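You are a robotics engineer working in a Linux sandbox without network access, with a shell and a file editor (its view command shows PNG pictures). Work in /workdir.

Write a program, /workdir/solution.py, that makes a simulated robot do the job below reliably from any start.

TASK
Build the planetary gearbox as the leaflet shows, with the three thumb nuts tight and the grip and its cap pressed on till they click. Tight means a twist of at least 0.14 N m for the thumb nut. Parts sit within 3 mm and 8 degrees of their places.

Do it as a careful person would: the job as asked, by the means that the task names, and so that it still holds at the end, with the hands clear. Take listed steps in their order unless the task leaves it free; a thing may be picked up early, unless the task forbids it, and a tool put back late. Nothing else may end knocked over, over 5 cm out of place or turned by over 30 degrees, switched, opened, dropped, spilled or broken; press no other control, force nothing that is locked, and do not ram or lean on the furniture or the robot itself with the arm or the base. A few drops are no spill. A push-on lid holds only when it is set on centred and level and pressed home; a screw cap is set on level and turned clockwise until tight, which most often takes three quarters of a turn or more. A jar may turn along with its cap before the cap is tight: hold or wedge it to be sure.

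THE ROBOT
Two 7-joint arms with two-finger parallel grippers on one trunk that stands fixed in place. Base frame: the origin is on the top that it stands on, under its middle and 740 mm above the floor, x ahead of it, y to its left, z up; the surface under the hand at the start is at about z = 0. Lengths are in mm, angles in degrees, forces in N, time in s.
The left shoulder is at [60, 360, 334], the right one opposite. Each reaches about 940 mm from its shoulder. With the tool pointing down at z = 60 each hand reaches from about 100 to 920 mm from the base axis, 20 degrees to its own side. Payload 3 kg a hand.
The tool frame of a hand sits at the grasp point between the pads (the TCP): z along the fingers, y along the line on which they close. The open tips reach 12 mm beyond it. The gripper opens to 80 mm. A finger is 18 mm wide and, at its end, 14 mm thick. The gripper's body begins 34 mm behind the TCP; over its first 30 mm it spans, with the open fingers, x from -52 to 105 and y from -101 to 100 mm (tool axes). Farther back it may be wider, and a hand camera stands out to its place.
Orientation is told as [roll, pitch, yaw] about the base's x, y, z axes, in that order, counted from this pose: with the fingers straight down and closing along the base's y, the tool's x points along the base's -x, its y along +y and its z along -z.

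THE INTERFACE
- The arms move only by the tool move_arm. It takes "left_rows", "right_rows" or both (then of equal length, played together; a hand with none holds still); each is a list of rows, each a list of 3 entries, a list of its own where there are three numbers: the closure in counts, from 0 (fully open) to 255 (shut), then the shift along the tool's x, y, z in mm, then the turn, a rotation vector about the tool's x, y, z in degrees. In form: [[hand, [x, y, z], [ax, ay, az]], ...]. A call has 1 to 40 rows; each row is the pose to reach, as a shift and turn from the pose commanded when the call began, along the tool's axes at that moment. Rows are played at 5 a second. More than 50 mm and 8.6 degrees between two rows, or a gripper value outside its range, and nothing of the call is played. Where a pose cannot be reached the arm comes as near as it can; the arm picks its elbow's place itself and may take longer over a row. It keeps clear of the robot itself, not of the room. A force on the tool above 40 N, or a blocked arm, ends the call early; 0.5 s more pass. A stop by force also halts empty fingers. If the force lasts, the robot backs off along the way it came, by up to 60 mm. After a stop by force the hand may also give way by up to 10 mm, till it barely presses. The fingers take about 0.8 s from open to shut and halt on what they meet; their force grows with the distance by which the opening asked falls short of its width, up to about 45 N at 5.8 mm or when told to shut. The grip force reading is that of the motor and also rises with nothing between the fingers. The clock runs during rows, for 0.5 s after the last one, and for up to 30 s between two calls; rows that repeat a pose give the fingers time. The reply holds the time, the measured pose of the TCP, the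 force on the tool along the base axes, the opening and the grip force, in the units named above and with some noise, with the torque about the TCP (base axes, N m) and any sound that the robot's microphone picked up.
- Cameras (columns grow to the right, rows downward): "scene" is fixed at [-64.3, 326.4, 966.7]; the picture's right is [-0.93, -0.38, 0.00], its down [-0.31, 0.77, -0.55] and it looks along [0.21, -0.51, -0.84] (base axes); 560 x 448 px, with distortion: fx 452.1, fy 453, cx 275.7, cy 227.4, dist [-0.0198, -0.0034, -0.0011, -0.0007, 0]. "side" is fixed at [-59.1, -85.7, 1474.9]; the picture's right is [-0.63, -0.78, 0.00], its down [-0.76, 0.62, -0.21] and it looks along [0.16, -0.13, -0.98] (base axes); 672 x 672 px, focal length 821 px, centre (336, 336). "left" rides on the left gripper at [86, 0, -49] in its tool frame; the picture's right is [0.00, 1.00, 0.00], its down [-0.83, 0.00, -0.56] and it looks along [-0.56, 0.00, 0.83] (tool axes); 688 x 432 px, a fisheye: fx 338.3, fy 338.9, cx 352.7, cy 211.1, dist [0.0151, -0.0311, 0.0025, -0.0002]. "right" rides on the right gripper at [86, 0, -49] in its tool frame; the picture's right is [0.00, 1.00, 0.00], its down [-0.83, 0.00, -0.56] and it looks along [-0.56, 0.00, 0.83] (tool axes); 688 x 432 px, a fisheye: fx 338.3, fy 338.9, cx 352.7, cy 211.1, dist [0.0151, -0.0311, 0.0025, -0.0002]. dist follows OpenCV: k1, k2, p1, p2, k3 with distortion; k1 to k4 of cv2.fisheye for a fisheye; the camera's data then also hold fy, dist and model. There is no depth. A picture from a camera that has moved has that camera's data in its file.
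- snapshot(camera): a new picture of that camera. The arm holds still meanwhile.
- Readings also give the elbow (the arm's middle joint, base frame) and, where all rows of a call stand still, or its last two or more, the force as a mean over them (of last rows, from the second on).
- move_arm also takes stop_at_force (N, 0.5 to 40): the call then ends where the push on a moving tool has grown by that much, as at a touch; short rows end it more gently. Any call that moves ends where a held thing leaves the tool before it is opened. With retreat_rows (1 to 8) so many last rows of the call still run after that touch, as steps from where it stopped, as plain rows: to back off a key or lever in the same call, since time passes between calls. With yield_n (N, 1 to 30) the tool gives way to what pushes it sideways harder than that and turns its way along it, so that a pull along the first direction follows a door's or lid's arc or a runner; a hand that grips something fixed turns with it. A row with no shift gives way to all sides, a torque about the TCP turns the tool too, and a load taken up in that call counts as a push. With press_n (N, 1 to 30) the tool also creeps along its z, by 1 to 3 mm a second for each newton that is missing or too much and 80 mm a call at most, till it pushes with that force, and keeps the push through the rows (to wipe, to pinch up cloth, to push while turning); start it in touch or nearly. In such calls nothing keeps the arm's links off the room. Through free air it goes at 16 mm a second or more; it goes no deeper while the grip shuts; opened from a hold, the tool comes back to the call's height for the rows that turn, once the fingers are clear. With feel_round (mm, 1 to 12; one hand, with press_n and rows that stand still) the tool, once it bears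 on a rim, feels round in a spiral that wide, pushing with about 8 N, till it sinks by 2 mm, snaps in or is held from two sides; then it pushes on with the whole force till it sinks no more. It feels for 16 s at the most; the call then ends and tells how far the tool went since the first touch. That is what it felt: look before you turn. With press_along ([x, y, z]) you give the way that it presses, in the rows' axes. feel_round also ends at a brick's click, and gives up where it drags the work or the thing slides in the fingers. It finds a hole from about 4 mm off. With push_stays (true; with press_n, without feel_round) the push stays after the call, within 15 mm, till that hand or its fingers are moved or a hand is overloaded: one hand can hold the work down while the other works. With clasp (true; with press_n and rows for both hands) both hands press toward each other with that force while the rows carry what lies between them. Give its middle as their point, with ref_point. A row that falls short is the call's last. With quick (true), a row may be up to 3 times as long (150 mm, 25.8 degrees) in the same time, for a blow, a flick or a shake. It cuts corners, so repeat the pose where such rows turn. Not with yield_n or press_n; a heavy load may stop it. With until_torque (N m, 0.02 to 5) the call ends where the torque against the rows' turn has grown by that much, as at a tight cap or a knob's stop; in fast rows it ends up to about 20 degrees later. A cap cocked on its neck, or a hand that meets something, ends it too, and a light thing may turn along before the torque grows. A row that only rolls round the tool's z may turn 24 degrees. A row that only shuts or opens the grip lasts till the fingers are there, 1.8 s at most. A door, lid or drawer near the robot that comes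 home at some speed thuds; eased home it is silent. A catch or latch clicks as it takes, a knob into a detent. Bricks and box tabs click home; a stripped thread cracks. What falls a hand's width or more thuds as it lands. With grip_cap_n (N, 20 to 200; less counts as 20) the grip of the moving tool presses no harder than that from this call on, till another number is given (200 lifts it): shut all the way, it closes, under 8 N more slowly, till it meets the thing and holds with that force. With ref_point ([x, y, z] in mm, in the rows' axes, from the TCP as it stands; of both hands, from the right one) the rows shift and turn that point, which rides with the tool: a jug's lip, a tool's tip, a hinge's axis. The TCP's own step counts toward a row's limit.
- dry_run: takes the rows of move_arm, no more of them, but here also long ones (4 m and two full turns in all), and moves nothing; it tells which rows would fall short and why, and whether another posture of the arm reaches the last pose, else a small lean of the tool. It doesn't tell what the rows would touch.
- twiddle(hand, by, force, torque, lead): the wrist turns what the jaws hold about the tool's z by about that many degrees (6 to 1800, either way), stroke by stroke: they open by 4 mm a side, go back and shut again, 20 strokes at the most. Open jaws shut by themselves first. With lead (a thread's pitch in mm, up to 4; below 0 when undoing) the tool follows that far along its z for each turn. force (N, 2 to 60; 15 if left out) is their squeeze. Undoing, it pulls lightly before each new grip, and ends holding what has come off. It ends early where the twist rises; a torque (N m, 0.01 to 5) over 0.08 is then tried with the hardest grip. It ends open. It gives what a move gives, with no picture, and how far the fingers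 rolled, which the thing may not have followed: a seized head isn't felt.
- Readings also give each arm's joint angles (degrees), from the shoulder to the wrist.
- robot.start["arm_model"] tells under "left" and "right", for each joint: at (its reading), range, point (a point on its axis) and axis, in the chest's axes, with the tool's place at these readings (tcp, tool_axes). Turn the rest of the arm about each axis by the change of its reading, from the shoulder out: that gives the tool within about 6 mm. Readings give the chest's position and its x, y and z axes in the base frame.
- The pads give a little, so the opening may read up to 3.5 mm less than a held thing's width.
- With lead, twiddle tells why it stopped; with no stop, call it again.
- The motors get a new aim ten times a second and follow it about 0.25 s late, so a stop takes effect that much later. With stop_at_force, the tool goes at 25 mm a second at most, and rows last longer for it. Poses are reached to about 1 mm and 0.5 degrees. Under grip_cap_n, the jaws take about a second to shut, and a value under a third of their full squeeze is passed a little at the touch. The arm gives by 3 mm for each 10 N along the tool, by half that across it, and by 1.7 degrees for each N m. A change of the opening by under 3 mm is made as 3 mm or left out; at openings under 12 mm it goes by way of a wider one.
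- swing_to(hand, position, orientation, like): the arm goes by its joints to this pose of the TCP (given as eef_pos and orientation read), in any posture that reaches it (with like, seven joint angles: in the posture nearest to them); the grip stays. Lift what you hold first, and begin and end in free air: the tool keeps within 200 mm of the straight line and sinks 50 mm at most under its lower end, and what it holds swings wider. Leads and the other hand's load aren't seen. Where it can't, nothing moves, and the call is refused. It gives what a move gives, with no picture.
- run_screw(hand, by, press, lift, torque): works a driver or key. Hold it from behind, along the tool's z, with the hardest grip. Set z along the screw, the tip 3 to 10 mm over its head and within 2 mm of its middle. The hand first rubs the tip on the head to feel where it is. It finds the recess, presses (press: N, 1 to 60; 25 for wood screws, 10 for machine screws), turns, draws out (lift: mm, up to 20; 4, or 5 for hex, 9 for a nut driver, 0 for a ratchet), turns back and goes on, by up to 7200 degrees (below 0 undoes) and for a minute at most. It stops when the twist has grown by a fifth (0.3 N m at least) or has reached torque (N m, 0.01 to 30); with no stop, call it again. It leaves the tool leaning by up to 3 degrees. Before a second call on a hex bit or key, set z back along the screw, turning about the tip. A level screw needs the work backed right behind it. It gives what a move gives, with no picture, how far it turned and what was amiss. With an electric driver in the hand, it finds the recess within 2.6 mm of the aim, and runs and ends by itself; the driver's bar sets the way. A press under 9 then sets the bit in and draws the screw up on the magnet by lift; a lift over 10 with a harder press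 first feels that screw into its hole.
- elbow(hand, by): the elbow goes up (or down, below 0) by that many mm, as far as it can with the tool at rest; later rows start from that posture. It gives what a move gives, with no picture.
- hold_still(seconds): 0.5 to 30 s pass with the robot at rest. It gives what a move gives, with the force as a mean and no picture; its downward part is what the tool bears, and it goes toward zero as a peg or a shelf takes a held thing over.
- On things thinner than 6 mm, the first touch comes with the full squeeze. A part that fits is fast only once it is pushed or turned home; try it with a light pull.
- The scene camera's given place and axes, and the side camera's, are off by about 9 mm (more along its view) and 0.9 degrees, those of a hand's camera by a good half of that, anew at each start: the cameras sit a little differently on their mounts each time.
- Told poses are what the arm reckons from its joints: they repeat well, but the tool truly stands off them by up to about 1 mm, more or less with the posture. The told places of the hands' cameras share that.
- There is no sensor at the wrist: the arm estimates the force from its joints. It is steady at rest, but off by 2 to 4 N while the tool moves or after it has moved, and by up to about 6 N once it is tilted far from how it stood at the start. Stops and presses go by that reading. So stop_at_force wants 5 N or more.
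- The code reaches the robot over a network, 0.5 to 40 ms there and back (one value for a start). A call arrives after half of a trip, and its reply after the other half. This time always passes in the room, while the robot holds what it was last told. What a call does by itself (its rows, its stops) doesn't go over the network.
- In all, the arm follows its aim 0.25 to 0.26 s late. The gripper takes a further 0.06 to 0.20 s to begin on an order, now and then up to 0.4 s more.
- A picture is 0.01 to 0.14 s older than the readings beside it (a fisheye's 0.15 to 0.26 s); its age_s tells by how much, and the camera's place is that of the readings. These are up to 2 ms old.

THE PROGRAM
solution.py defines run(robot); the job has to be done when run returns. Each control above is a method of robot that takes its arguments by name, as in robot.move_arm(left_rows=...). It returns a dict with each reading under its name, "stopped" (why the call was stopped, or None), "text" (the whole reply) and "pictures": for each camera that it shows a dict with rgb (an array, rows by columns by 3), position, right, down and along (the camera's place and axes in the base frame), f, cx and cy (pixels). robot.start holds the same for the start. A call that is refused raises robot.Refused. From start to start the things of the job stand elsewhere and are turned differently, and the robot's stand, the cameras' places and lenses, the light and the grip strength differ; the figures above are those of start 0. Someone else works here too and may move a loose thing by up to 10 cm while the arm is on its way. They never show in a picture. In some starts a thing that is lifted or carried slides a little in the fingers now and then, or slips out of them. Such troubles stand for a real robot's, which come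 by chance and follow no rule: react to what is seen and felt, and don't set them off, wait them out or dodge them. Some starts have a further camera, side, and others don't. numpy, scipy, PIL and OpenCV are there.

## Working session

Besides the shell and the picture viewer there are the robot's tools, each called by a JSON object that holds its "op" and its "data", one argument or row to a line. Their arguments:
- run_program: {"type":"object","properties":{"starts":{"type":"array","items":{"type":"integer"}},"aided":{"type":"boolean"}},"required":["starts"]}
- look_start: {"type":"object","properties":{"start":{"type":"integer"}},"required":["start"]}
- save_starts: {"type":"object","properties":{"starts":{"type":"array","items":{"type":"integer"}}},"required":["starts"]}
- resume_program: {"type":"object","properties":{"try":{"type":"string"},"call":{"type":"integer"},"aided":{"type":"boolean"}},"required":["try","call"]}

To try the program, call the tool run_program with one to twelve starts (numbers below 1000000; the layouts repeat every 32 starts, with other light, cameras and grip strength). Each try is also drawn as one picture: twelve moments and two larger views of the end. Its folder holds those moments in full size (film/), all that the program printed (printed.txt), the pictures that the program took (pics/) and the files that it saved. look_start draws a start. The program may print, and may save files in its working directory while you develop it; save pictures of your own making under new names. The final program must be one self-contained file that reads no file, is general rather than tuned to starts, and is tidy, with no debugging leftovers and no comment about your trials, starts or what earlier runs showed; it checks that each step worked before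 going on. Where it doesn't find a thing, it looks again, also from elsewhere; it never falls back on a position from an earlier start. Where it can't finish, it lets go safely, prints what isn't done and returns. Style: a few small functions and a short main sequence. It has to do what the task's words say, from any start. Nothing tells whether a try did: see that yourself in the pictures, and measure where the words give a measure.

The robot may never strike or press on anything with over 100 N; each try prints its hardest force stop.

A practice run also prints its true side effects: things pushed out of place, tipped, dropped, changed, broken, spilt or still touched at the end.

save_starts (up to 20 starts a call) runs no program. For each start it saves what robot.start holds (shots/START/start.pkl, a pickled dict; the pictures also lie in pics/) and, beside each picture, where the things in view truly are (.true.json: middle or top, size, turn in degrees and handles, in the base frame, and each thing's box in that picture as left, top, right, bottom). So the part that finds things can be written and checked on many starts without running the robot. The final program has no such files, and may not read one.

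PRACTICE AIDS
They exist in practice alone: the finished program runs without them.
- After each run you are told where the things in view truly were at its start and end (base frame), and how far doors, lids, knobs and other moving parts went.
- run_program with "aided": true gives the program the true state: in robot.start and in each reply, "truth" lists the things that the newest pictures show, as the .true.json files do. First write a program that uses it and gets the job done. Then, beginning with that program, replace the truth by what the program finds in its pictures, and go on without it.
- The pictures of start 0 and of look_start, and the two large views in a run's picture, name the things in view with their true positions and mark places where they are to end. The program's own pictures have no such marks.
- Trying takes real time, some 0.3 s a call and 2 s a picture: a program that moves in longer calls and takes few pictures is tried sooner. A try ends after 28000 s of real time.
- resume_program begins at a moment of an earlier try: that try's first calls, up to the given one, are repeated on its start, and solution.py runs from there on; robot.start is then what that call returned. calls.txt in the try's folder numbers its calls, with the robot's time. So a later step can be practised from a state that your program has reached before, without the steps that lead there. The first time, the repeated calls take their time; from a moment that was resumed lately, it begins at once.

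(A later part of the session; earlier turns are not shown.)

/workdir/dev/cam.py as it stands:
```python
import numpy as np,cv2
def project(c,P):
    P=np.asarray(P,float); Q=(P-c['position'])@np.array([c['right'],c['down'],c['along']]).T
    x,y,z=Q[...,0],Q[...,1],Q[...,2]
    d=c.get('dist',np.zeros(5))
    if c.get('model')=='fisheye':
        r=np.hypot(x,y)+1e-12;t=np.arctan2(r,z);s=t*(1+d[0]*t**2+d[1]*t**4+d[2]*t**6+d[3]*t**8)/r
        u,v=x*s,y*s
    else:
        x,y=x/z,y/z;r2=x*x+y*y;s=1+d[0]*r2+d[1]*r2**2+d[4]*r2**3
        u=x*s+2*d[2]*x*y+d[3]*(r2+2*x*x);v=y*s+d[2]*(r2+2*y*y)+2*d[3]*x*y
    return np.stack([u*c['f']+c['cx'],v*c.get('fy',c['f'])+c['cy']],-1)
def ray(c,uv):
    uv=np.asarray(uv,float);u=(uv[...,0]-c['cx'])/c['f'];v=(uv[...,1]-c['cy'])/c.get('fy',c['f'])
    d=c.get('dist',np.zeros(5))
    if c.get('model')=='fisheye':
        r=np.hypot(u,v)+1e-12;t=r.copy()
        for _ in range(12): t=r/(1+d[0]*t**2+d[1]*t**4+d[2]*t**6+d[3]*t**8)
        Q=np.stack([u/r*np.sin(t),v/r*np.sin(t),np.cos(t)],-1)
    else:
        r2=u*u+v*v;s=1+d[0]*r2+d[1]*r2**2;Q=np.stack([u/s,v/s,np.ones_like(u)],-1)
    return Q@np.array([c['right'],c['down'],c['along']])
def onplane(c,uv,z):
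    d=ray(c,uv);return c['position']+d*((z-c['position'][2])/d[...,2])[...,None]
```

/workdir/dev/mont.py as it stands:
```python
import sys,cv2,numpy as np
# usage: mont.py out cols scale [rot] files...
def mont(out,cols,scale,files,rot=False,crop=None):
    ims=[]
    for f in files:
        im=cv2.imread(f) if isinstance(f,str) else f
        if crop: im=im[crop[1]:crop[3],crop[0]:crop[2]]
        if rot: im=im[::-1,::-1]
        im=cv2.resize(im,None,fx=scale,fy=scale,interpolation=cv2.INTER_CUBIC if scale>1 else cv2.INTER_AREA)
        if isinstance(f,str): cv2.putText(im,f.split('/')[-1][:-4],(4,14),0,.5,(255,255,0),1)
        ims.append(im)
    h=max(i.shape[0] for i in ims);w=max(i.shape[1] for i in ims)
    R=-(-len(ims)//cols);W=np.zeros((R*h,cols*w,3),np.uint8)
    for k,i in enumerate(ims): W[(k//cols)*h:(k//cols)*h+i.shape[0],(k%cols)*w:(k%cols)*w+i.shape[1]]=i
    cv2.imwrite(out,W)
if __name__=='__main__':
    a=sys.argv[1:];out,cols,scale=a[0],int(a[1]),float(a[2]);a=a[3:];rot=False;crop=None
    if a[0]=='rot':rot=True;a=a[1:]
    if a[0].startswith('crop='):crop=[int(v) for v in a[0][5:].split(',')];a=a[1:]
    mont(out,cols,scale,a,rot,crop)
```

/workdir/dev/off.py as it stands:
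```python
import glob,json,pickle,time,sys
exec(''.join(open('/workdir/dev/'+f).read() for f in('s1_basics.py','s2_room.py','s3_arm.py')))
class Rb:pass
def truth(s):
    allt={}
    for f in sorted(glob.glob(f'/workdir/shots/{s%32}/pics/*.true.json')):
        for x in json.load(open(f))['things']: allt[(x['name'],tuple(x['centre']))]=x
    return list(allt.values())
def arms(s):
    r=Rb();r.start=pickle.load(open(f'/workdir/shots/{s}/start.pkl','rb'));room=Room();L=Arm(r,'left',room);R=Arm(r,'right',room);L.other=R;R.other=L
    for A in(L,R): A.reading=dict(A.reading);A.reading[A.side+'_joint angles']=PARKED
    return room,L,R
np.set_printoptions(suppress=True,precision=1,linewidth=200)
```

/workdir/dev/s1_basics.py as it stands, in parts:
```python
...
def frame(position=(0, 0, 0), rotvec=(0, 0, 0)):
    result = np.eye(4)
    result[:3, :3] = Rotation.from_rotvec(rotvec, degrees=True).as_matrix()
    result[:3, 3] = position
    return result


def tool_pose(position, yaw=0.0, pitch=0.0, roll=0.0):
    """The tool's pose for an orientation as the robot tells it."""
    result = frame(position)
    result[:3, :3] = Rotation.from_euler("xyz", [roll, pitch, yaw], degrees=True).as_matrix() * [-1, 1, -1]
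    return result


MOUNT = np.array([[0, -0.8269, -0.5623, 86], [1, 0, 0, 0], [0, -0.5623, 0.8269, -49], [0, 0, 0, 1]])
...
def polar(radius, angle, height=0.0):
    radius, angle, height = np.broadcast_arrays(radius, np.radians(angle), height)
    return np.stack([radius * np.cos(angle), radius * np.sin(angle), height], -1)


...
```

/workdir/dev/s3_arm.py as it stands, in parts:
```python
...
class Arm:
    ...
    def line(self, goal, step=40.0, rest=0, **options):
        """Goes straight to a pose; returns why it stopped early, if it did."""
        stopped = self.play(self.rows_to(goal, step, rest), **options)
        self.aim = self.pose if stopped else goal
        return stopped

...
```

View /tmp/m1.png

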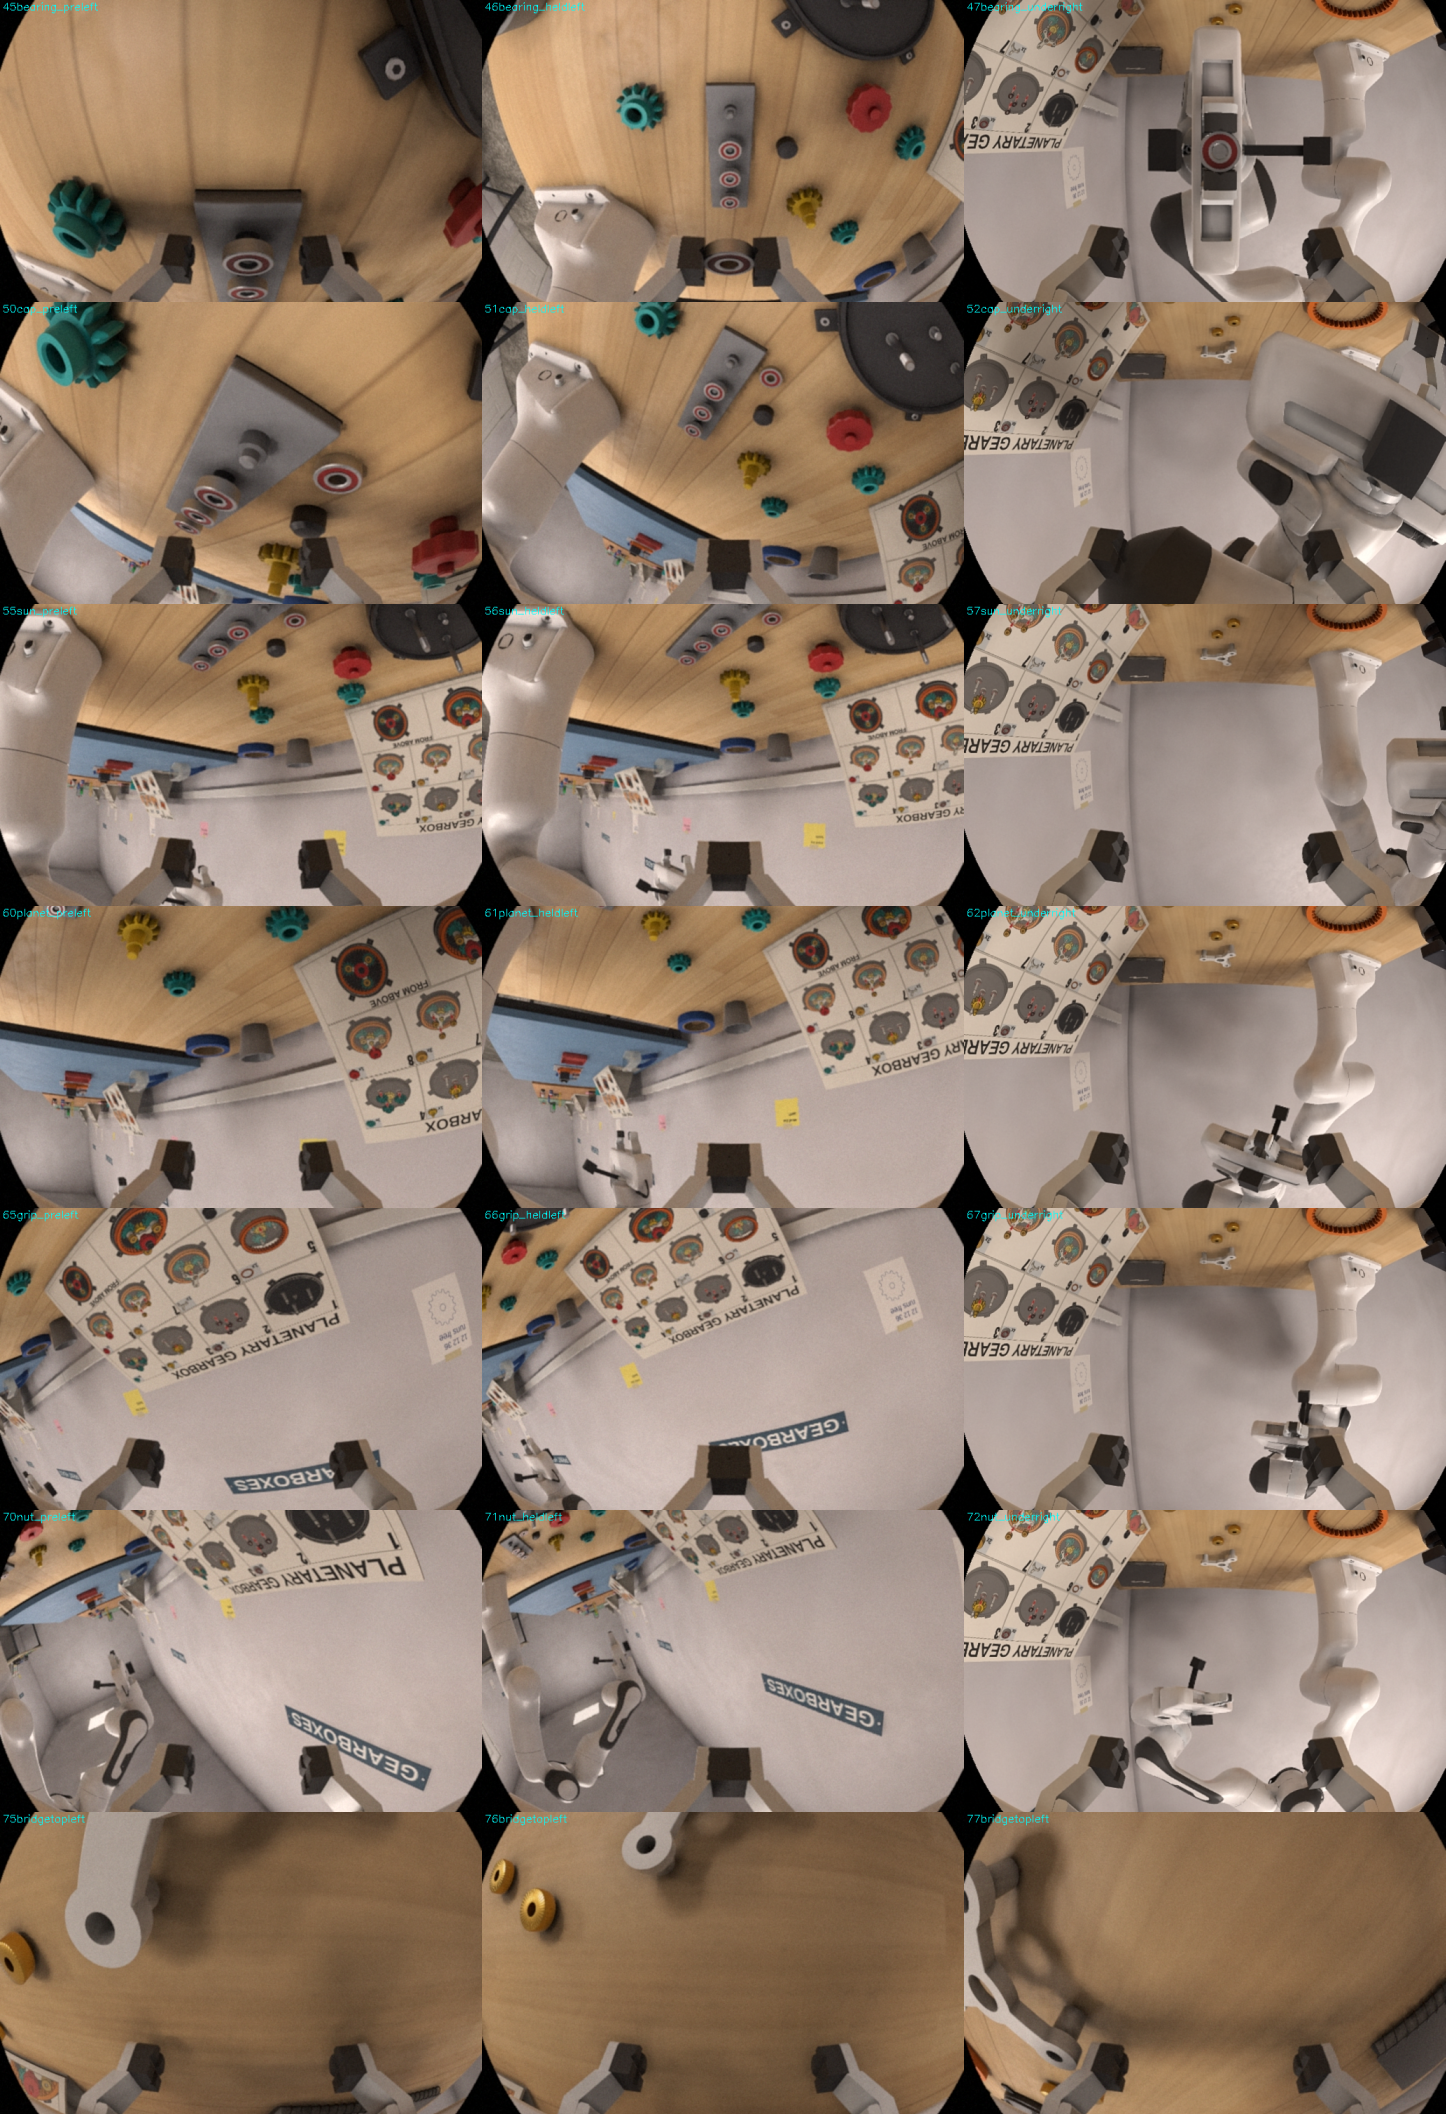

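```bash
cd /workdir/dev; for r in 006 007 008; do ls ../runs/${r}_start23; python3 - <<E
import pickle
try:
    L=pickle.load(open('../runs/${r}_start23/log.pkl','rb'));print([(i,l['tag'],l['cam']) for i,l in enumerate(L)])
except Exception as e: print(e)
E
done; cat e5.py; cat prof.py; cat mk.sh; tail -30 ../runs/008_start23/out.txt | cut -c1-260
```

```text
calls.txt
film
film.png
log.pkl
out.txt
pics
printed.txt
solution.py
[(0, 's', 'right'), (1, 's', 'right'), (2, 's', 'right'), (3, 's', 'right'), (4, 's', 'right'), (5, 's', 'right'), (6, 's', 'right'), (7, 's', 'right'), (8, 's', 'right'), (9, 'cap_above', 'left'), (10, 'cap_pre', 'left'), (11, 'cap_gripped', 'left'), (12, 'cap_held', 'left'), (13, 'cap_held2', 'left'), (14, 'sun_above', 'left'), (15, 'sun_pre', 'left'), (16, 'sun_gripped', 'left'), (17, 'sun_held', 'left'), (18, 'sun_held2', 'left'), (19, 'planet_above', 'left'), (20, 'planet_pre', 'left'), (21, 'planet_gripped', 'left'), (22, 'planet_held', 'left'), (23, 'planet_held2', 'left'), (24, 'grip_above', 'left'), (25, 'grip_pre', 'left'), (26, 'grip_gripped', 'left'), (27, 'grip_held', 'left'), (28, 'grip_held2', 'left'), (29, 'nut_above', 'left'), (30, 'nut_pre', 'left'), (31, 'nut_gripped', 'left'), (32, 'nut_held', 'left'), (33, 'nut_held2', 'left'), (34, 'bridge_above', 'left'), (35, 'bridge_pre', 'left'), (36, 'bridge_gripped', 'left'), (37, 'bridge_held', 'left'), (38, 'bridge_held2', 'left')]
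calls.txt
film
film.png
out.txt
pics
printed.txt
solution.py
[Errno 2] No such file or directory: '../runs/007_start23/log.pkl'
calls.txt
film
film.png
log.pkl
out.txt
pics
printed.txt
solution.py
[(0, 'above', 'left'), (1, 'pre', 'left'), (2, 'gripped', 'left'), (3, 'held', 'left'), (4, 'overpost', 'left'), (5, 'overpost2', 'left'), (6, 'in', 'left'), (7, 'open', 'left'), (8, 'after', 'left')]
def run(robot):
    room,L,R=setup(robot); room.leaflet=(525,-216,204)
    for A in(L,R):
        A.shift([-30,0,60]); A.park()
    B=np.array([340.3,.5,0]); 
    goto(R,[tool_pose((400,-240,120),0)]); g=tool_pose((400,-240,60),0)
    def err(tag): say(tag,R.pose[:3,3]-R.aim[:3,3],R.sensed('orientation'),R.sensed('wrist_force'))
    R.line(g); err('down')
    for k in range(2): R.line(g); err('still')
    for d in ([.2,0,0],[.2,0,0],[.2,0,0],[-.2,0,0],[-.2,0,0],[0,.3,0],[0,.3,0],[0,-.3,0],[0,0,5],[0,0,-5],[0,0,5],[0,0,-5],[3,0,0],[0,0,-5]):
        R.shift(d); err(str(d))
    R.grip(0); R.line(tool_pose((400,-240,18),0)); R.shift([0,0,-14],step=1,rest=0,stop_at_force=6); show(R,'table'); R.play([[255,[0,0,0],[0,0,0]]]*3); show(R,'table')
    R.shift([0,0,70]); err('up'); R.grip(36)
    R.park(); R=L
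    room.drums=np.array([[340,0,85,20],[340,0,48,62]],float)
    G=goto(R,[tool_pose((232.2,-148.8,24.5),y) for y in(-87,)],70,36); R.grip(36); snap(R,'above')
    R.line(frame(12*UP)@G); R.line(G,step=5,rest=1); show(R,'down'); snap(R,'pre'); R.grip(0,grip_cap_n=30); show(R,'grip'); snap(R,'gripped')
    R.shift(70*UP,rest=1); snap(R,'held'); show(R,'held')
    P=B+polar(42,240.25)
    room.drums=np.array([[0,0,0,0.]])
    G=goto(R,[tool_pose(P+[0,0,76],-60)],30,22); R.line(G); snap(R,'overpost')
    for off in ([0,0],[0,1],[0,-1],[1,0],[-1,0],[0,2],[0,-2],[2,0],[-2,0],[0,3],[0,-3]):
        R.line(G@frame([off[0],off[1],0]),rest=1); f0=R.sensed('wrist_force'); p0=np.linalg.inv(G)@R.pose
        st=R.shift([0,0,-14],step=2,rest=2,stop_at_force=10); p1=np.linalg.inv(G)@R.pose
        say(off,'from',p0[:3,3],'to',p1[:3,3],'dF',G[:3,:3].T@(R.sensed('wrist_force')-f0),'STOP' if st else '',R.opening)
        R.shift([0,0,14])
    R.line(G,rest=1); snap(R,'overpost2')
    for z in (60,50,40,34,30,27,25):
        st=R.line(tool_pose(P+[0,0,z],-60),step=3,rest=2,stop_at_force=10); show(R,'in')
        if st: break
    snap(R,'in'); R.grip(34); snap(R,'open'); R.shift([0,0,70]); snap(R,'after'); show(R)
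    save()
from ba import *
def profile(c,axis,z0,z1,R,res=.12,grid=5):
    d=np.array(axis[:2])-c['position'][:2];d/=np.linalg.norm(d);s=np.array([d[1],-d[0],0])
    Z,S=np.meshgrid(np.arange(z1,z0,-res),np.arange(-R,R,res),indexing='ij')
    P=np.array([axis[0],axis[1],0])+S[...,None]*s+Z[...,None]*np.array([0,0,1])
    uv=project(c,P).astype('f4');im=cv2.remap(c['rgb'],uv[...,0],uv[...,1],cv2.INTER_CUBIC)[...,::-1].copy()
    im=(255*(im/255.)**.7).astype('u1')
    for z in range(int(np.ceil(z0/grid))*grid,int(z1),grid):
        y=int((z1-z)/res);cv2.line(im,(0,y),(12,y),(0,255,0));cv2.putText(im,str(z),(14,y+4),0,.4,(0,255,0))
        for r in range(-int(R)//grid*grid,int(R)+1,grid): cv2.circle(im,(int((r+R)/res),y),1,(0,255,0) if r else (255,255,255),-1)
    return im
#!/bin/bash
cat "$@" > /workdir/solution.py
[-0.2, 0, 0] [-0.2  0.1  0.1] [-0.2  0.   0.1] [ 0.8 -0.5 -0.6]
[-0.2, 0, 0] [0.  0.1 0.1] [-0.2  0.   0.1] [ 0.9 -0.6 -0.6]
[0, 0.3, 0] [ 0.  -0.2  0.1] [-0.2  0.   0.1] [ 0.8 -0.5 -0.6]
[0, 0.3, 0] [0.1 0.3 0. ] [-0.2  0.   0.1] [ 0.6 -1.2 -0.2]
[0, -0.3, 0] [ 0.3 -0.3  0. ] [-0.2  0.   0.1] [ 0.5 -1.6 -0.8]
[0, 0, 5] [ 0.3 -0.3  0. ] [-0.2  0.   0.1] [-0.9 -0.8 -0.7]
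[0, 0, -5] [ 0.2 -0.3  0.2] [-0.2  0.   0.1] [ 0.   0.3 -1. ]
[0, 0, 5] [ 0.4 -0.3 -0.1] [-0.2  0.   0.1] [ 1.  -0.2 -1.1]
[0, 0, -5] [ 0.3 -0.2  0.3] [-0.2  0.   0.1] [ 0.8  0.4 -0.6]
[3, 0, 0] [-0.3 -0.4 -0.1] [-0.2  0.1  0.1] [ 0.   0.2 -0.4]
[0, 0, -5] [-0.1 -0.2 -0.2] [-0.2  0.   0.1] [ 0.4 -0.4 -2.1]
table t 27.1 [399.7, -239.8, 12.7] [-0.2, 0.0, 0.1] F [1.9, -0.4, -1.3] M [-0.03, 0.17, 0.16] w 0.0 23.5 {'stopped': "stopped in row 8 (right hand): the force on the tool changed by as much as was asked; the commanded pose now lies on the row's line, as far al
table t 28.3 [399.7, -239.8, 12.7] [-0.2, 0.0, 0.1] F [1.9, -0.4, -1.2] M [-0.03, 0.15, 0.17] w 0.0 24.6 {}
up [ 0.2 -0.5  0.2] [-0.1 -0.1  0. ] [ 0.8  0.1 -0.5]
down t 42.1 [231.8, -148.8, 24.3] [0.3, 0.1, -86.8] F [-0.9, -1.8, -0.1] M [0.16, -0.17, 0.17] w 36.2 0.1 {}
grip t 44.5 [231.9, -148.8, 24.4] [0.3, 0.1, -86.8] F [-0.9, -1.7, 0.0] M [0.15, -0.18, 0.18] w 20.9 27.3 {}
held t 45.6 [232.8, -148.7, 94.1] [0.2, 0.1, -86.8] F [0.6, -0.5, 0.1] M [-0.08, -0.07, 0.03] w 20.9 27.8 {}
[0, 0] from [ 0.03 -0.52  0.3 ] to [-0.02 -0.43 14.1 ] dF [-0.04  0.67  0.1 ]  20.9
[0, 1] from [ 0.38  1.07 -0.6 ] to [-0.48 -0.23  8.2 ] dF [-0.92 -0.41 -2.7 ] STOP 20.9
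[0, -1] from [ 0.06 -0.38 -0.4 ] to [ 0.51 -0.35 14.4 ] dF [0.2  0.46 0.7 ]  20.9
[1, 0] from [ 1.48  0.56 -0.2 ] to [0.88 0.21 8.  ] dF [-2.06 -3.04 -0.6 ] STOP 20.9
[-1, 0] from [-0.54  1.47  0.1 ] to [-0.48  1.16  6.7 ] dF [-0.87  0.31 -0.7 ] STOP 20.9
[0, 2] from [ 0.39  1.66 -0.3 ] to [-0.42  1.65  7.  ] dF [ 1.01  1.05 -0.7 ] STOP 20.9
[0, -2] from [ 0.48 -2.1  -0.2 ] to [ 0.38 -1.12 13.1 ] dF [-0.91  1.78 -1.6 ]  20.9
[2, 0] from [ 2.12 -0.34 -0.1 ] to [ 0.64 -0.39 11.9 ] dF [-5.83  0.9  -2.6 ]  20.9
[-2, 0] from [-0.68  0.11  0.1 ] to [-2.05 -0.33  7.7 ] dF [ 0.78  0.45 -0.5 ] STOP 20.6
[0, 3] from [ 0.5   3.46 -0.3 ] to [-0.39  3.4   6.7 ] dF [-0.36 -0.78 -1.4 ] STOP 20.6
[0, -3] from [ 1.25 -3.04  0.  ] to [-0.48 -1.04  8.8 ] dF [-1.6  -1.04 -1.1 ] STOP 20.6
in t 93.6 [318.9, -35.9, 63.5] [-0.2, -0.1, -59.9] F [1.1, -0.4, -0.1] M [-0.03, 0.01, 0.11] w 20.6 27.4 {'stopped': "stopped in row 7 (left hand): the force on the tool changed by as much as was asked; the commanded pose now lies on the row's line, as far alo
 t 96.0 [319.2, -35.9, 133.4] [-0.2, -0.1, -59.9] F [-0.4, -2.1, -1.9] M [0.08, -0.23, -0.02] w 33.6 0.0 {}
```

```bash
cd /workdir/dev; python3 - <<'E'
import pickle,cv2,numpy as np
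from mont import mont
L=pickle.load(open('../runs/006_start23/log.pkl','rb'))
ims=[]
for i in range(9,39):
    l=L[i]
    if l['tag'].endswith('held2'): continue
    im=l['pic']['rgb'][...,::-1][150:432,150:560].copy(); cv2.putText(im,str(i)+l['tag']+' z%.0f'%l['read']['left_eef_pos'][2],(3,14),0,.5,(255,255,0),1); ims.append(im)
mont('/tmp/m1.png',4,1,ims)
E
```

```text
(no output)
```

View /tmp/m1.png

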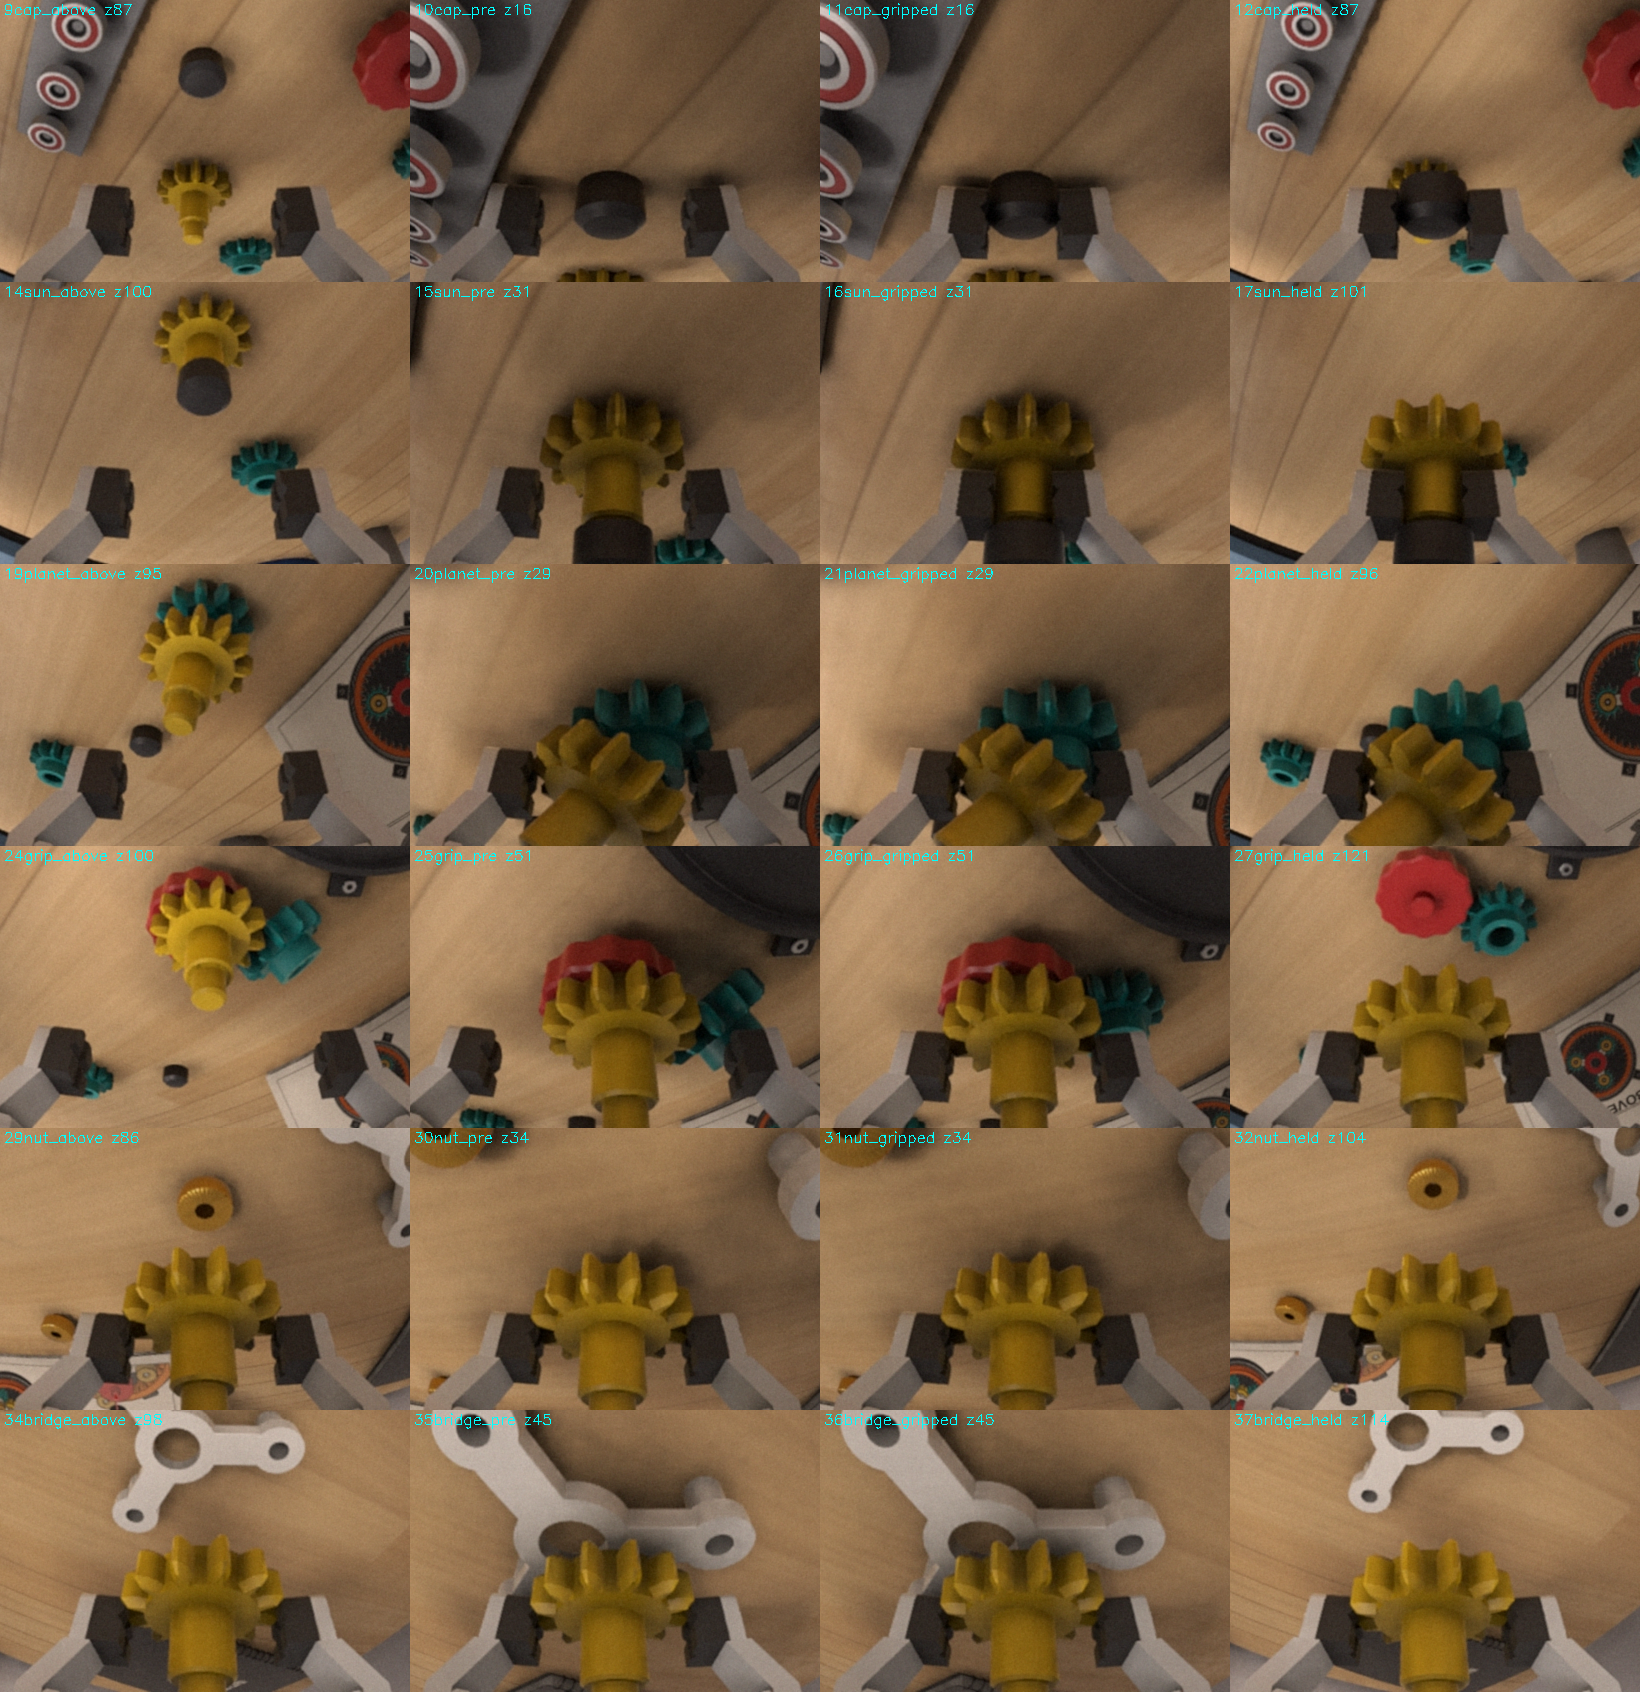

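```bash
cd /workdir/dev; python3 - <<'E'
exec(open('off.py').read())
np.set_printoptions(precision=3)
for run in ('009_start37','009_start39','009_start47','009_start53','004_start23'):
    L=pickle.load(open(f'../runs/{run}/log.pkl','rb'))
    for side in('left','right'):
        D=[]
        for l in L:
            if l['cam']!=side: continue
            c=l['pic'];T=tool_pose(l['read'][side+'_eef_pos'],*l['read'][side+'_orientation'][::-1])
            C=frame(c['position']);C[:3,:3]=np.array([c['right'],c['down'],c['along']]).T
            d=np.linalg.inv(T)@C@np.linalg.inv(MOUNT)
            D.append(np.r_[d[:3,3],Rotation.from_matrix(d[:3,:3]).as_rotvec(degrees=True)])
        D=np.array(D);print(run,side,len(D),D.mean(0),D.std(0))
print({k:v for k,v in c.items() if k!='rgb'})
E
```

```text
009_start37 left 3 [-0.14   0.495 -0.545 -0.004  0.031 -0.041] [0.079 0.356 0.111 0.057 0.014 0.009]
009_start37 right 3 [ 0.031  0.101  0.442 -0.035  0.017 -0.057] [0.145 0.278 0.058 0.025 0.021 0.035]
009_start39 left 3 [-0.12  -0.395 -0.363  0.068 -0.019 -0.009] [0.184 0.287 0.296 0.031 0.044 0.024]
009_start39 right 3 [-0.088  0.179  0.316  0.07   0.003 -0.015] [0.059 0.124 0.171 0.033 0.022 0.021]
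009_start47 left 3 [ 0.224  0.439  0.197  0.031  0.049 -0.045] [0.362 0.203 0.05  0.054 0.03  0.022]
009_start47 right 3 [-0.285 -0.186  0.332  0.087  0.056 -0.053] [0.304 0.093 0.164 0.069 0.023 0.019]
009_start53 left 3 [-0.18   0.138 -0.407 -0.036  0.069  0.046] [0.096 0.305 0.142 0.039 0.034 0.036]
009_start53 right 3 [ 0.066  0.051  0.7   -0.07   0.078  0.058] [0.142 0.178 0.272 0.009 0.032 0.032]Traceback (most recent call last):
  File "<stdin>", line 9, in <module>
KeyError: 'left_eef_pos'
```

```bash
cd /workdir/dev; python3 - <<'E'
exec(open('off.py').read())
np.set_printoptions(precision=2)
def rel(c,rd,side):
    T=tool_pose(rd[side+'_eef_pos'],*rd[side+'_orientation'][::-1])
    C=frame(c['position']);C[:3,:3]=np.array([c['right'],c['down'],c['along']]).T
    d=np.linalg.inv(T)@C@np.linalg.inv(MOUNT)
    return np.r_[d[:3,3],Rotation.from_matrix(d[:3,:3]).as_rotvec(degrees=True)]
for run in ('008_start23','006_start23'):
    L=pickle.load(open(f'../runs/{run}/log.pkl','rb'))
    for l in L[:20]:
        side=l['cam'];c=l['pic']
        print(l['tag'],side,rel(c,l['read'],side),l['read'][side+'_eef_pos'],l['read'][side+'_orientation'])
print({k:v for k,v in c.items() if k!='rgb'})
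for s in (23,0,1,2,3,4,5,7,15):
    st=pickle.load(open(f'../shots/{s}/start.pkl','rb'))
    print(s,[rel(st['pictures'][k],st,k) for k in('left','right')])
E
```

```text
above left [ 0.77  0.52 -0.23 -0.09  0.08  0.04] [231.7, -149.3, 94.5] [0.2, 0.1, -86.8]
pre left [ 0.56  0.5  -0.34  0.01  0.07  0.05] [231.8, -148.8, 24.3] [0.3, 0.1, -86.8]
gripped left [ 0.65  0.51 -0.25  0.01  0.06  0.04] [231.9, -148.8, 24.4] [0.3, 0.1, -86.8]
held left [ 0.4   0.23 -0.51 -0.07  0.09  0.01] [232.8, -148.7, 94.1] [0.2, 0.1, -86.8]
overpost left [ 0.32  0.43 -0.49 -0.07 -0.03  0.01] [319.2, -36.2, 75.6] [0.0, 0.1, -60.0]
overpost2 left [ 0.57  0.55 -0.08 -0.03  0.01 -0.02] [318.6, -36.0, 76.3] [-0.2, 0.0, -60.0]
in left [ 0.25  0.66  0.05 -0.02  0.07  0.05] [318.9, -35.9, 63.5] [-0.2, -0.1, -59.9]
open left [ 0.26  0.66  0.15 -0.02 -0.03  0.05] [318.9, -35.9, 63.5] [-0.2, 0.0, -59.9]
after left [ 0.56  0.3  -0.09 -0.02  0.04  0.04] [319.2, -35.9, 133.4] [-0.2, -0.1, -59.9]
s right [ 0.51 -0.18  0.18 -0.01 -0.01  0.05] [340.2, -0.4, 130.2] [0.2, 0.0, 39.8]
s right [ 0.23 -0.18  0.45 -0.03 -0.07  0.04] [340.0, 0.3, 99.5] [0.2, 0.3, 39.7]
s right [ 0.34 -0.37  0.27  0.01 -0.06  0.04] [339.9, -0.6, 100.4] [-0.1, -0.1, 39.7]
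s right [ 0.5  -0.14  0.45 -0.01 -0.07  0.07] [340.2, 1.0, 100.3] [-0.1, -0.1, 40.2]
s right [ 0.1  -0.35  0.42 -0.02 -0.09  0.01] [340.0, 0.0, 100.4] [-0.1, -0.1, 39.6]
s right [ 0.31 -0.29  0.2  -0.03 -0.1   0.01] [340.2, 0.1, 100.2] [-0.1, -0.1, 39.6]
s right [ 0.4  -0.07  0.09 -0.04 -0.11 -0.  ] [340.2, -0.8, 99.8] [-0.1, -0.1, 39.6]
s right [ 0.35 -0.18  0.2   0.02 -0.    0.06] [345.1, 0.3, 99.7] [0.3, 0.2, 39.7]
s right [ 0.46 -0.48  0.23  0.02 -0.05  0.01] [339.9, 4.9, 100.0] [0.0, -0.2, 39.6]
cap_above left [ 0.48  0.36 -0.2  -0.02  0.03  0.07] [292.8, -187.9, 86.8] [0.1, 0.1, -59.9]
cap_pre left [ 0.62  0.6  -0.24 -0.09  0.01  0.06] [293.3, -187.7, 16.3] [-0.2, -0.1, -59.9]
cap_gripped left [ 0.57  0.54 -0.24 -0.09  0.01  0.05] [293.4, -187.6, 16.3] [-0.2, -0.1, -60.0]
cap_held left [ 0.37  0.85 -0.3  -0.01  0.    0.03] [292.8, -188.1, 86.8] [0.1, 0.0, -60.0]
cap_held2 left [-0.95 -0.33 -0.18  0.11 -0.05 -0.02] [379.7, -0.0, 270.3] [0.2, 0.0, 89.7]
sun_above left [ 0.36  0.33 -0.01 -0.01 -0.01 -0.01] [334.2, -269.0, 100.1] [0.1, 0.0, -60.0]
sun_pre left [ 0.45  0.48 -0.14 -0.   -0.03 -0.  ] [334.6, -269.3, 30.6] [0.1, 0.0, -60.0]
sun_gripped left [ 0.4   0.42 -0.14 -0.08 -0.02  0.04] [334.3, -269.0, 30.6] [-0.4, 0.2, -59.9]
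sun_held left [ 0.15  0.32  0.09 -0.01 -0.01  0.02] [334.1, -268.7, 100.8] [-0.3, 0.2, -59.9]
sun_held2 left [-1.06 -0.52 -0.34  0.04 -0.06 -0.01] [380.3, 0.1, 269.6] [-0.1, 0.1, 90.2]
planet_above left [ 0.54  0.47 -0.24 -0.03  0.04  0.01] [459.0, -170.3, 95.4] [0.0, 0.0, -60.2]
{'position': array([416.4, -95. , 144.7]), 'right': array([0.87, 0.5 , 0.  ]), 'down': array([ 0.41, -0.72,  0.56]), 'along': array([ 0.28, -0.49, -0.83]), 'f': 338.3, 'cx': 352.7, 'cy': 211.1, 'fy': 338.9, 'dist': array([ 0.02, -0.03,  0.  , -0.  ]), 'model': 'fisheye', 'age_s': 0.158}
23 [array([-0.29,  0.78, -0.14, -0.05, -0.09,  0.04]), array([ 0.22, -0.26,  0.05,  0.01,  0.  , -0.01])]
0 [array([-0.29, -0.38, -0.07,  0.01,  0.12, -0.06]), array([ 0.28,  0.32,  0.25, -0.04,  0.1 , -0.06])]
1 [array([-0.47, -0.1 , -0.21, -0.  , -0.07,  0.07]), array([ 0.26,  0.15,  0.03, -0.03, -0.05, -0.02])]
2 [array([-0.14,  0.43, -0.46, -0.02, -0.04,  0.05]), array([ 0.1 , -0.44,  0.2 , -0.02, -0.1 , -0.03])]
3 [array([-0.4 , -0.33, -0.1 , -0.09,  0.  ,  0.01]), array([ 0.23,  0.28,  0.44, -0.05,  0.03, -0.02])]
4 [array([-0.88, -0.49, -0.26, -0.07,  0.03,  0.03]), array([ 0.28,  0.48,  0.57, -0.08, -0.02,  0.05])]
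5 [array([ 0.71, -0.01, -0.17, -0.03, -0.01, -0.05]), array([-0.23,  0.37,  0.56, -0.05, -0.03, -0.02])]
7 [array([ 0.56, -0.82, -0.26,  0.03, -0.04,  0.06]), array([-0.51,  0.32,  0.48,  0.03, -0.01, -0.03])]
15 [array([-0.7 , -0.37, -0.09,  0.02,  0.01, -0.03]), array([ 0.3 ,  0.03,  0.4 ,  0.03, -0.  , -0.04])]
```

```bash
cd /workdir/dev
head -30 ../runs/008_start23/calls.txt | cut -c1-150
python3 - <<'E'
exec(open('off.py').read())
from cam import *
col={'skate bearing':(255,0,255),'sun gear':(0,255,255),'planet gear':(200,200,0),'ring gear':(0,128,255),'three-armed bridge':(255,255,255),'thumb nut':(0,160,160),'hand grip':(0,0,255),'centre cap':(128,128,128)}
W=np.zeros((900,900,3),'u1');woods=[];vals={k:[] for k in col}
def P(a,b): return (int(350+a*250),int(350-b*170))
for s in (37,39,47,53,63,48):
    T=truth(s)
    for l in pickle.load(open(f'../runs/009_start{s}/log.pkl','rb')):
        c=l['pic'];im=c['rgb'].astype('f4')+4
        a=np.log(im[...,0]/im[...,1]);b=np.log(im[...,2]/im[...,1])
        m=(a>.12)&(a<.45)&(b<-.15)&(b>-.7)&(im[...,1]>50)
        wa,wb,wg=np.median(a[m]),np.median(b[m]),np.median(im[...,1][m]);woods.append((wa,wb,wg))
        for k in np.random.choice(m.sum(),200): cv2.circle(W,P(a[m][k]-wa,b[m][k]-wb),0,(0,255,0))
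        for t in T:
            n=t['name']
            if n not in col: continue
            ctr=np.array(t['centre']);top=t['foot_top_z'][1]
            r={'skate bearing':7.5,'sun gear':13,'planet gear':11,'ring gear':73,'three-armed bridge':10,'thumb nut':8,'hand grip':14,'centre cap':3}[n]
            if n=='sun gear': top=15
            if np.linalg.norm(ctr-c['position'])>520: continue
            uv=project(c,polar(r,np.arange(0,360,30),top)+[ctr[0],ctr[1],0])
            if (uv<20).any() or (uv[:,0]>660).any() or (uv[:,1]>290).any(): continue
            u=uv.round().astype(int)
            for x,y in u: cv2.circle(W,P(a[y,x]-wa,b[y,x]-wb),1,col[n])
            vals[n].append([np.median(a[u[:,1],u[:,0]])-wa,np.median(b[u[:,1],u[:,0]])-wb,np.median(im[u[:,1],u[:,0],1])/wg])
for v in np.arange(-3,3,.5):
    cv2.line(W,P(v,-4),P(v,3),(50,50,50));cv2.line(W,P(-3,v),P(3,v),(50,50,50));cv2.putText(W,str(v),P(v,1.9),0,.4,(255,255,255));cv2.putText(W,str(v),P(-1.35,v),0,.4,(255,255,255))
cv2.imwrite('/tmp/m1.png',W)
np.set_printoptions(precision=2)
print(np.percentile(woods,[0,50,100],axis=0))
for n,v in vals.items(): print(n,len(v),np.percentile(v,[10,50,90],axis=0).T.round(2).tolist())
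E
```

```text
1 1.0 s move_arm
2 2.8 s swing_to
3 3.7 s move_arm
4 5.5 s swing_to
5 7.3 s swing_to
6 9.1 s swing_to
7 10.0 s move_arm
8 10.8 s move_arm
9 11.5 s move_arm
10 12.2 s move_arm
11 13.0 s move_arm
12 13.7 s move_arm
13 14.4 s move_arm
14 15.2 s move_arm
15 15.9 s move_arm
16 16.6 s move_arm
17 17.4 s move_arm
18 18.1 s move_arm
19 18.8 s move_arm
20 19.6 s move_arm
21 20.3 s move_arm
22 21.1 s move_arm
23 21.8 s move_arm
24 24.3 s move_arm
25 25.1 s move_arm
26 27.1 s move_arm
27 28.3 s move_arm
28 29.2 s move_arm
29 30.9 s move_arm
30 32.8 s swing_to
[[  0.13  -0.38 100.  ]
 [  0.19  -0.31 133.  ]
 [  0.25  -0.25 161.  ]]
skate bearing 64 [[-0.18, -0.14, -0.06], [0.3, 0.31, 0.33], [0.58, 0.74, 0.99]]
sun gear 16 [[0.0, 0.03, 0.06], [-1.05, -0.91, -0.55], [0.65, 0.84, 1.01]]
planet gear 33 [[-1.3, -0.98, -0.43], [0.16, 0.27, 0.31], [0.58, 0.83, 1.06]]
ring gear 12 [[0.35, 0.45, 0.47], [-0.49, -0.39, -0.22], [0.56, 0.68, 0.96]]
three-armed bridge 6 [[-0.14, -0.12, -0.06], [0.11, 0.22, 0.25], [0.7, 1.09, 1.35]]
thumb nut 32 [[-0.02, 0.07, 0.1], [-0.55, -0.42, -0.05], [0.64, 0.79, 1.1]]
hand grip 12 [[0.36, 0.79, 1.03], [0.27, 0.29, 0.32], [0.32, 0.4, 0.87]]
centre cap 10 [[-0.17, -0.15, -0.0], [0.07, 0.3, 0.31], [0.34, 0.41, 0.61]]
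```

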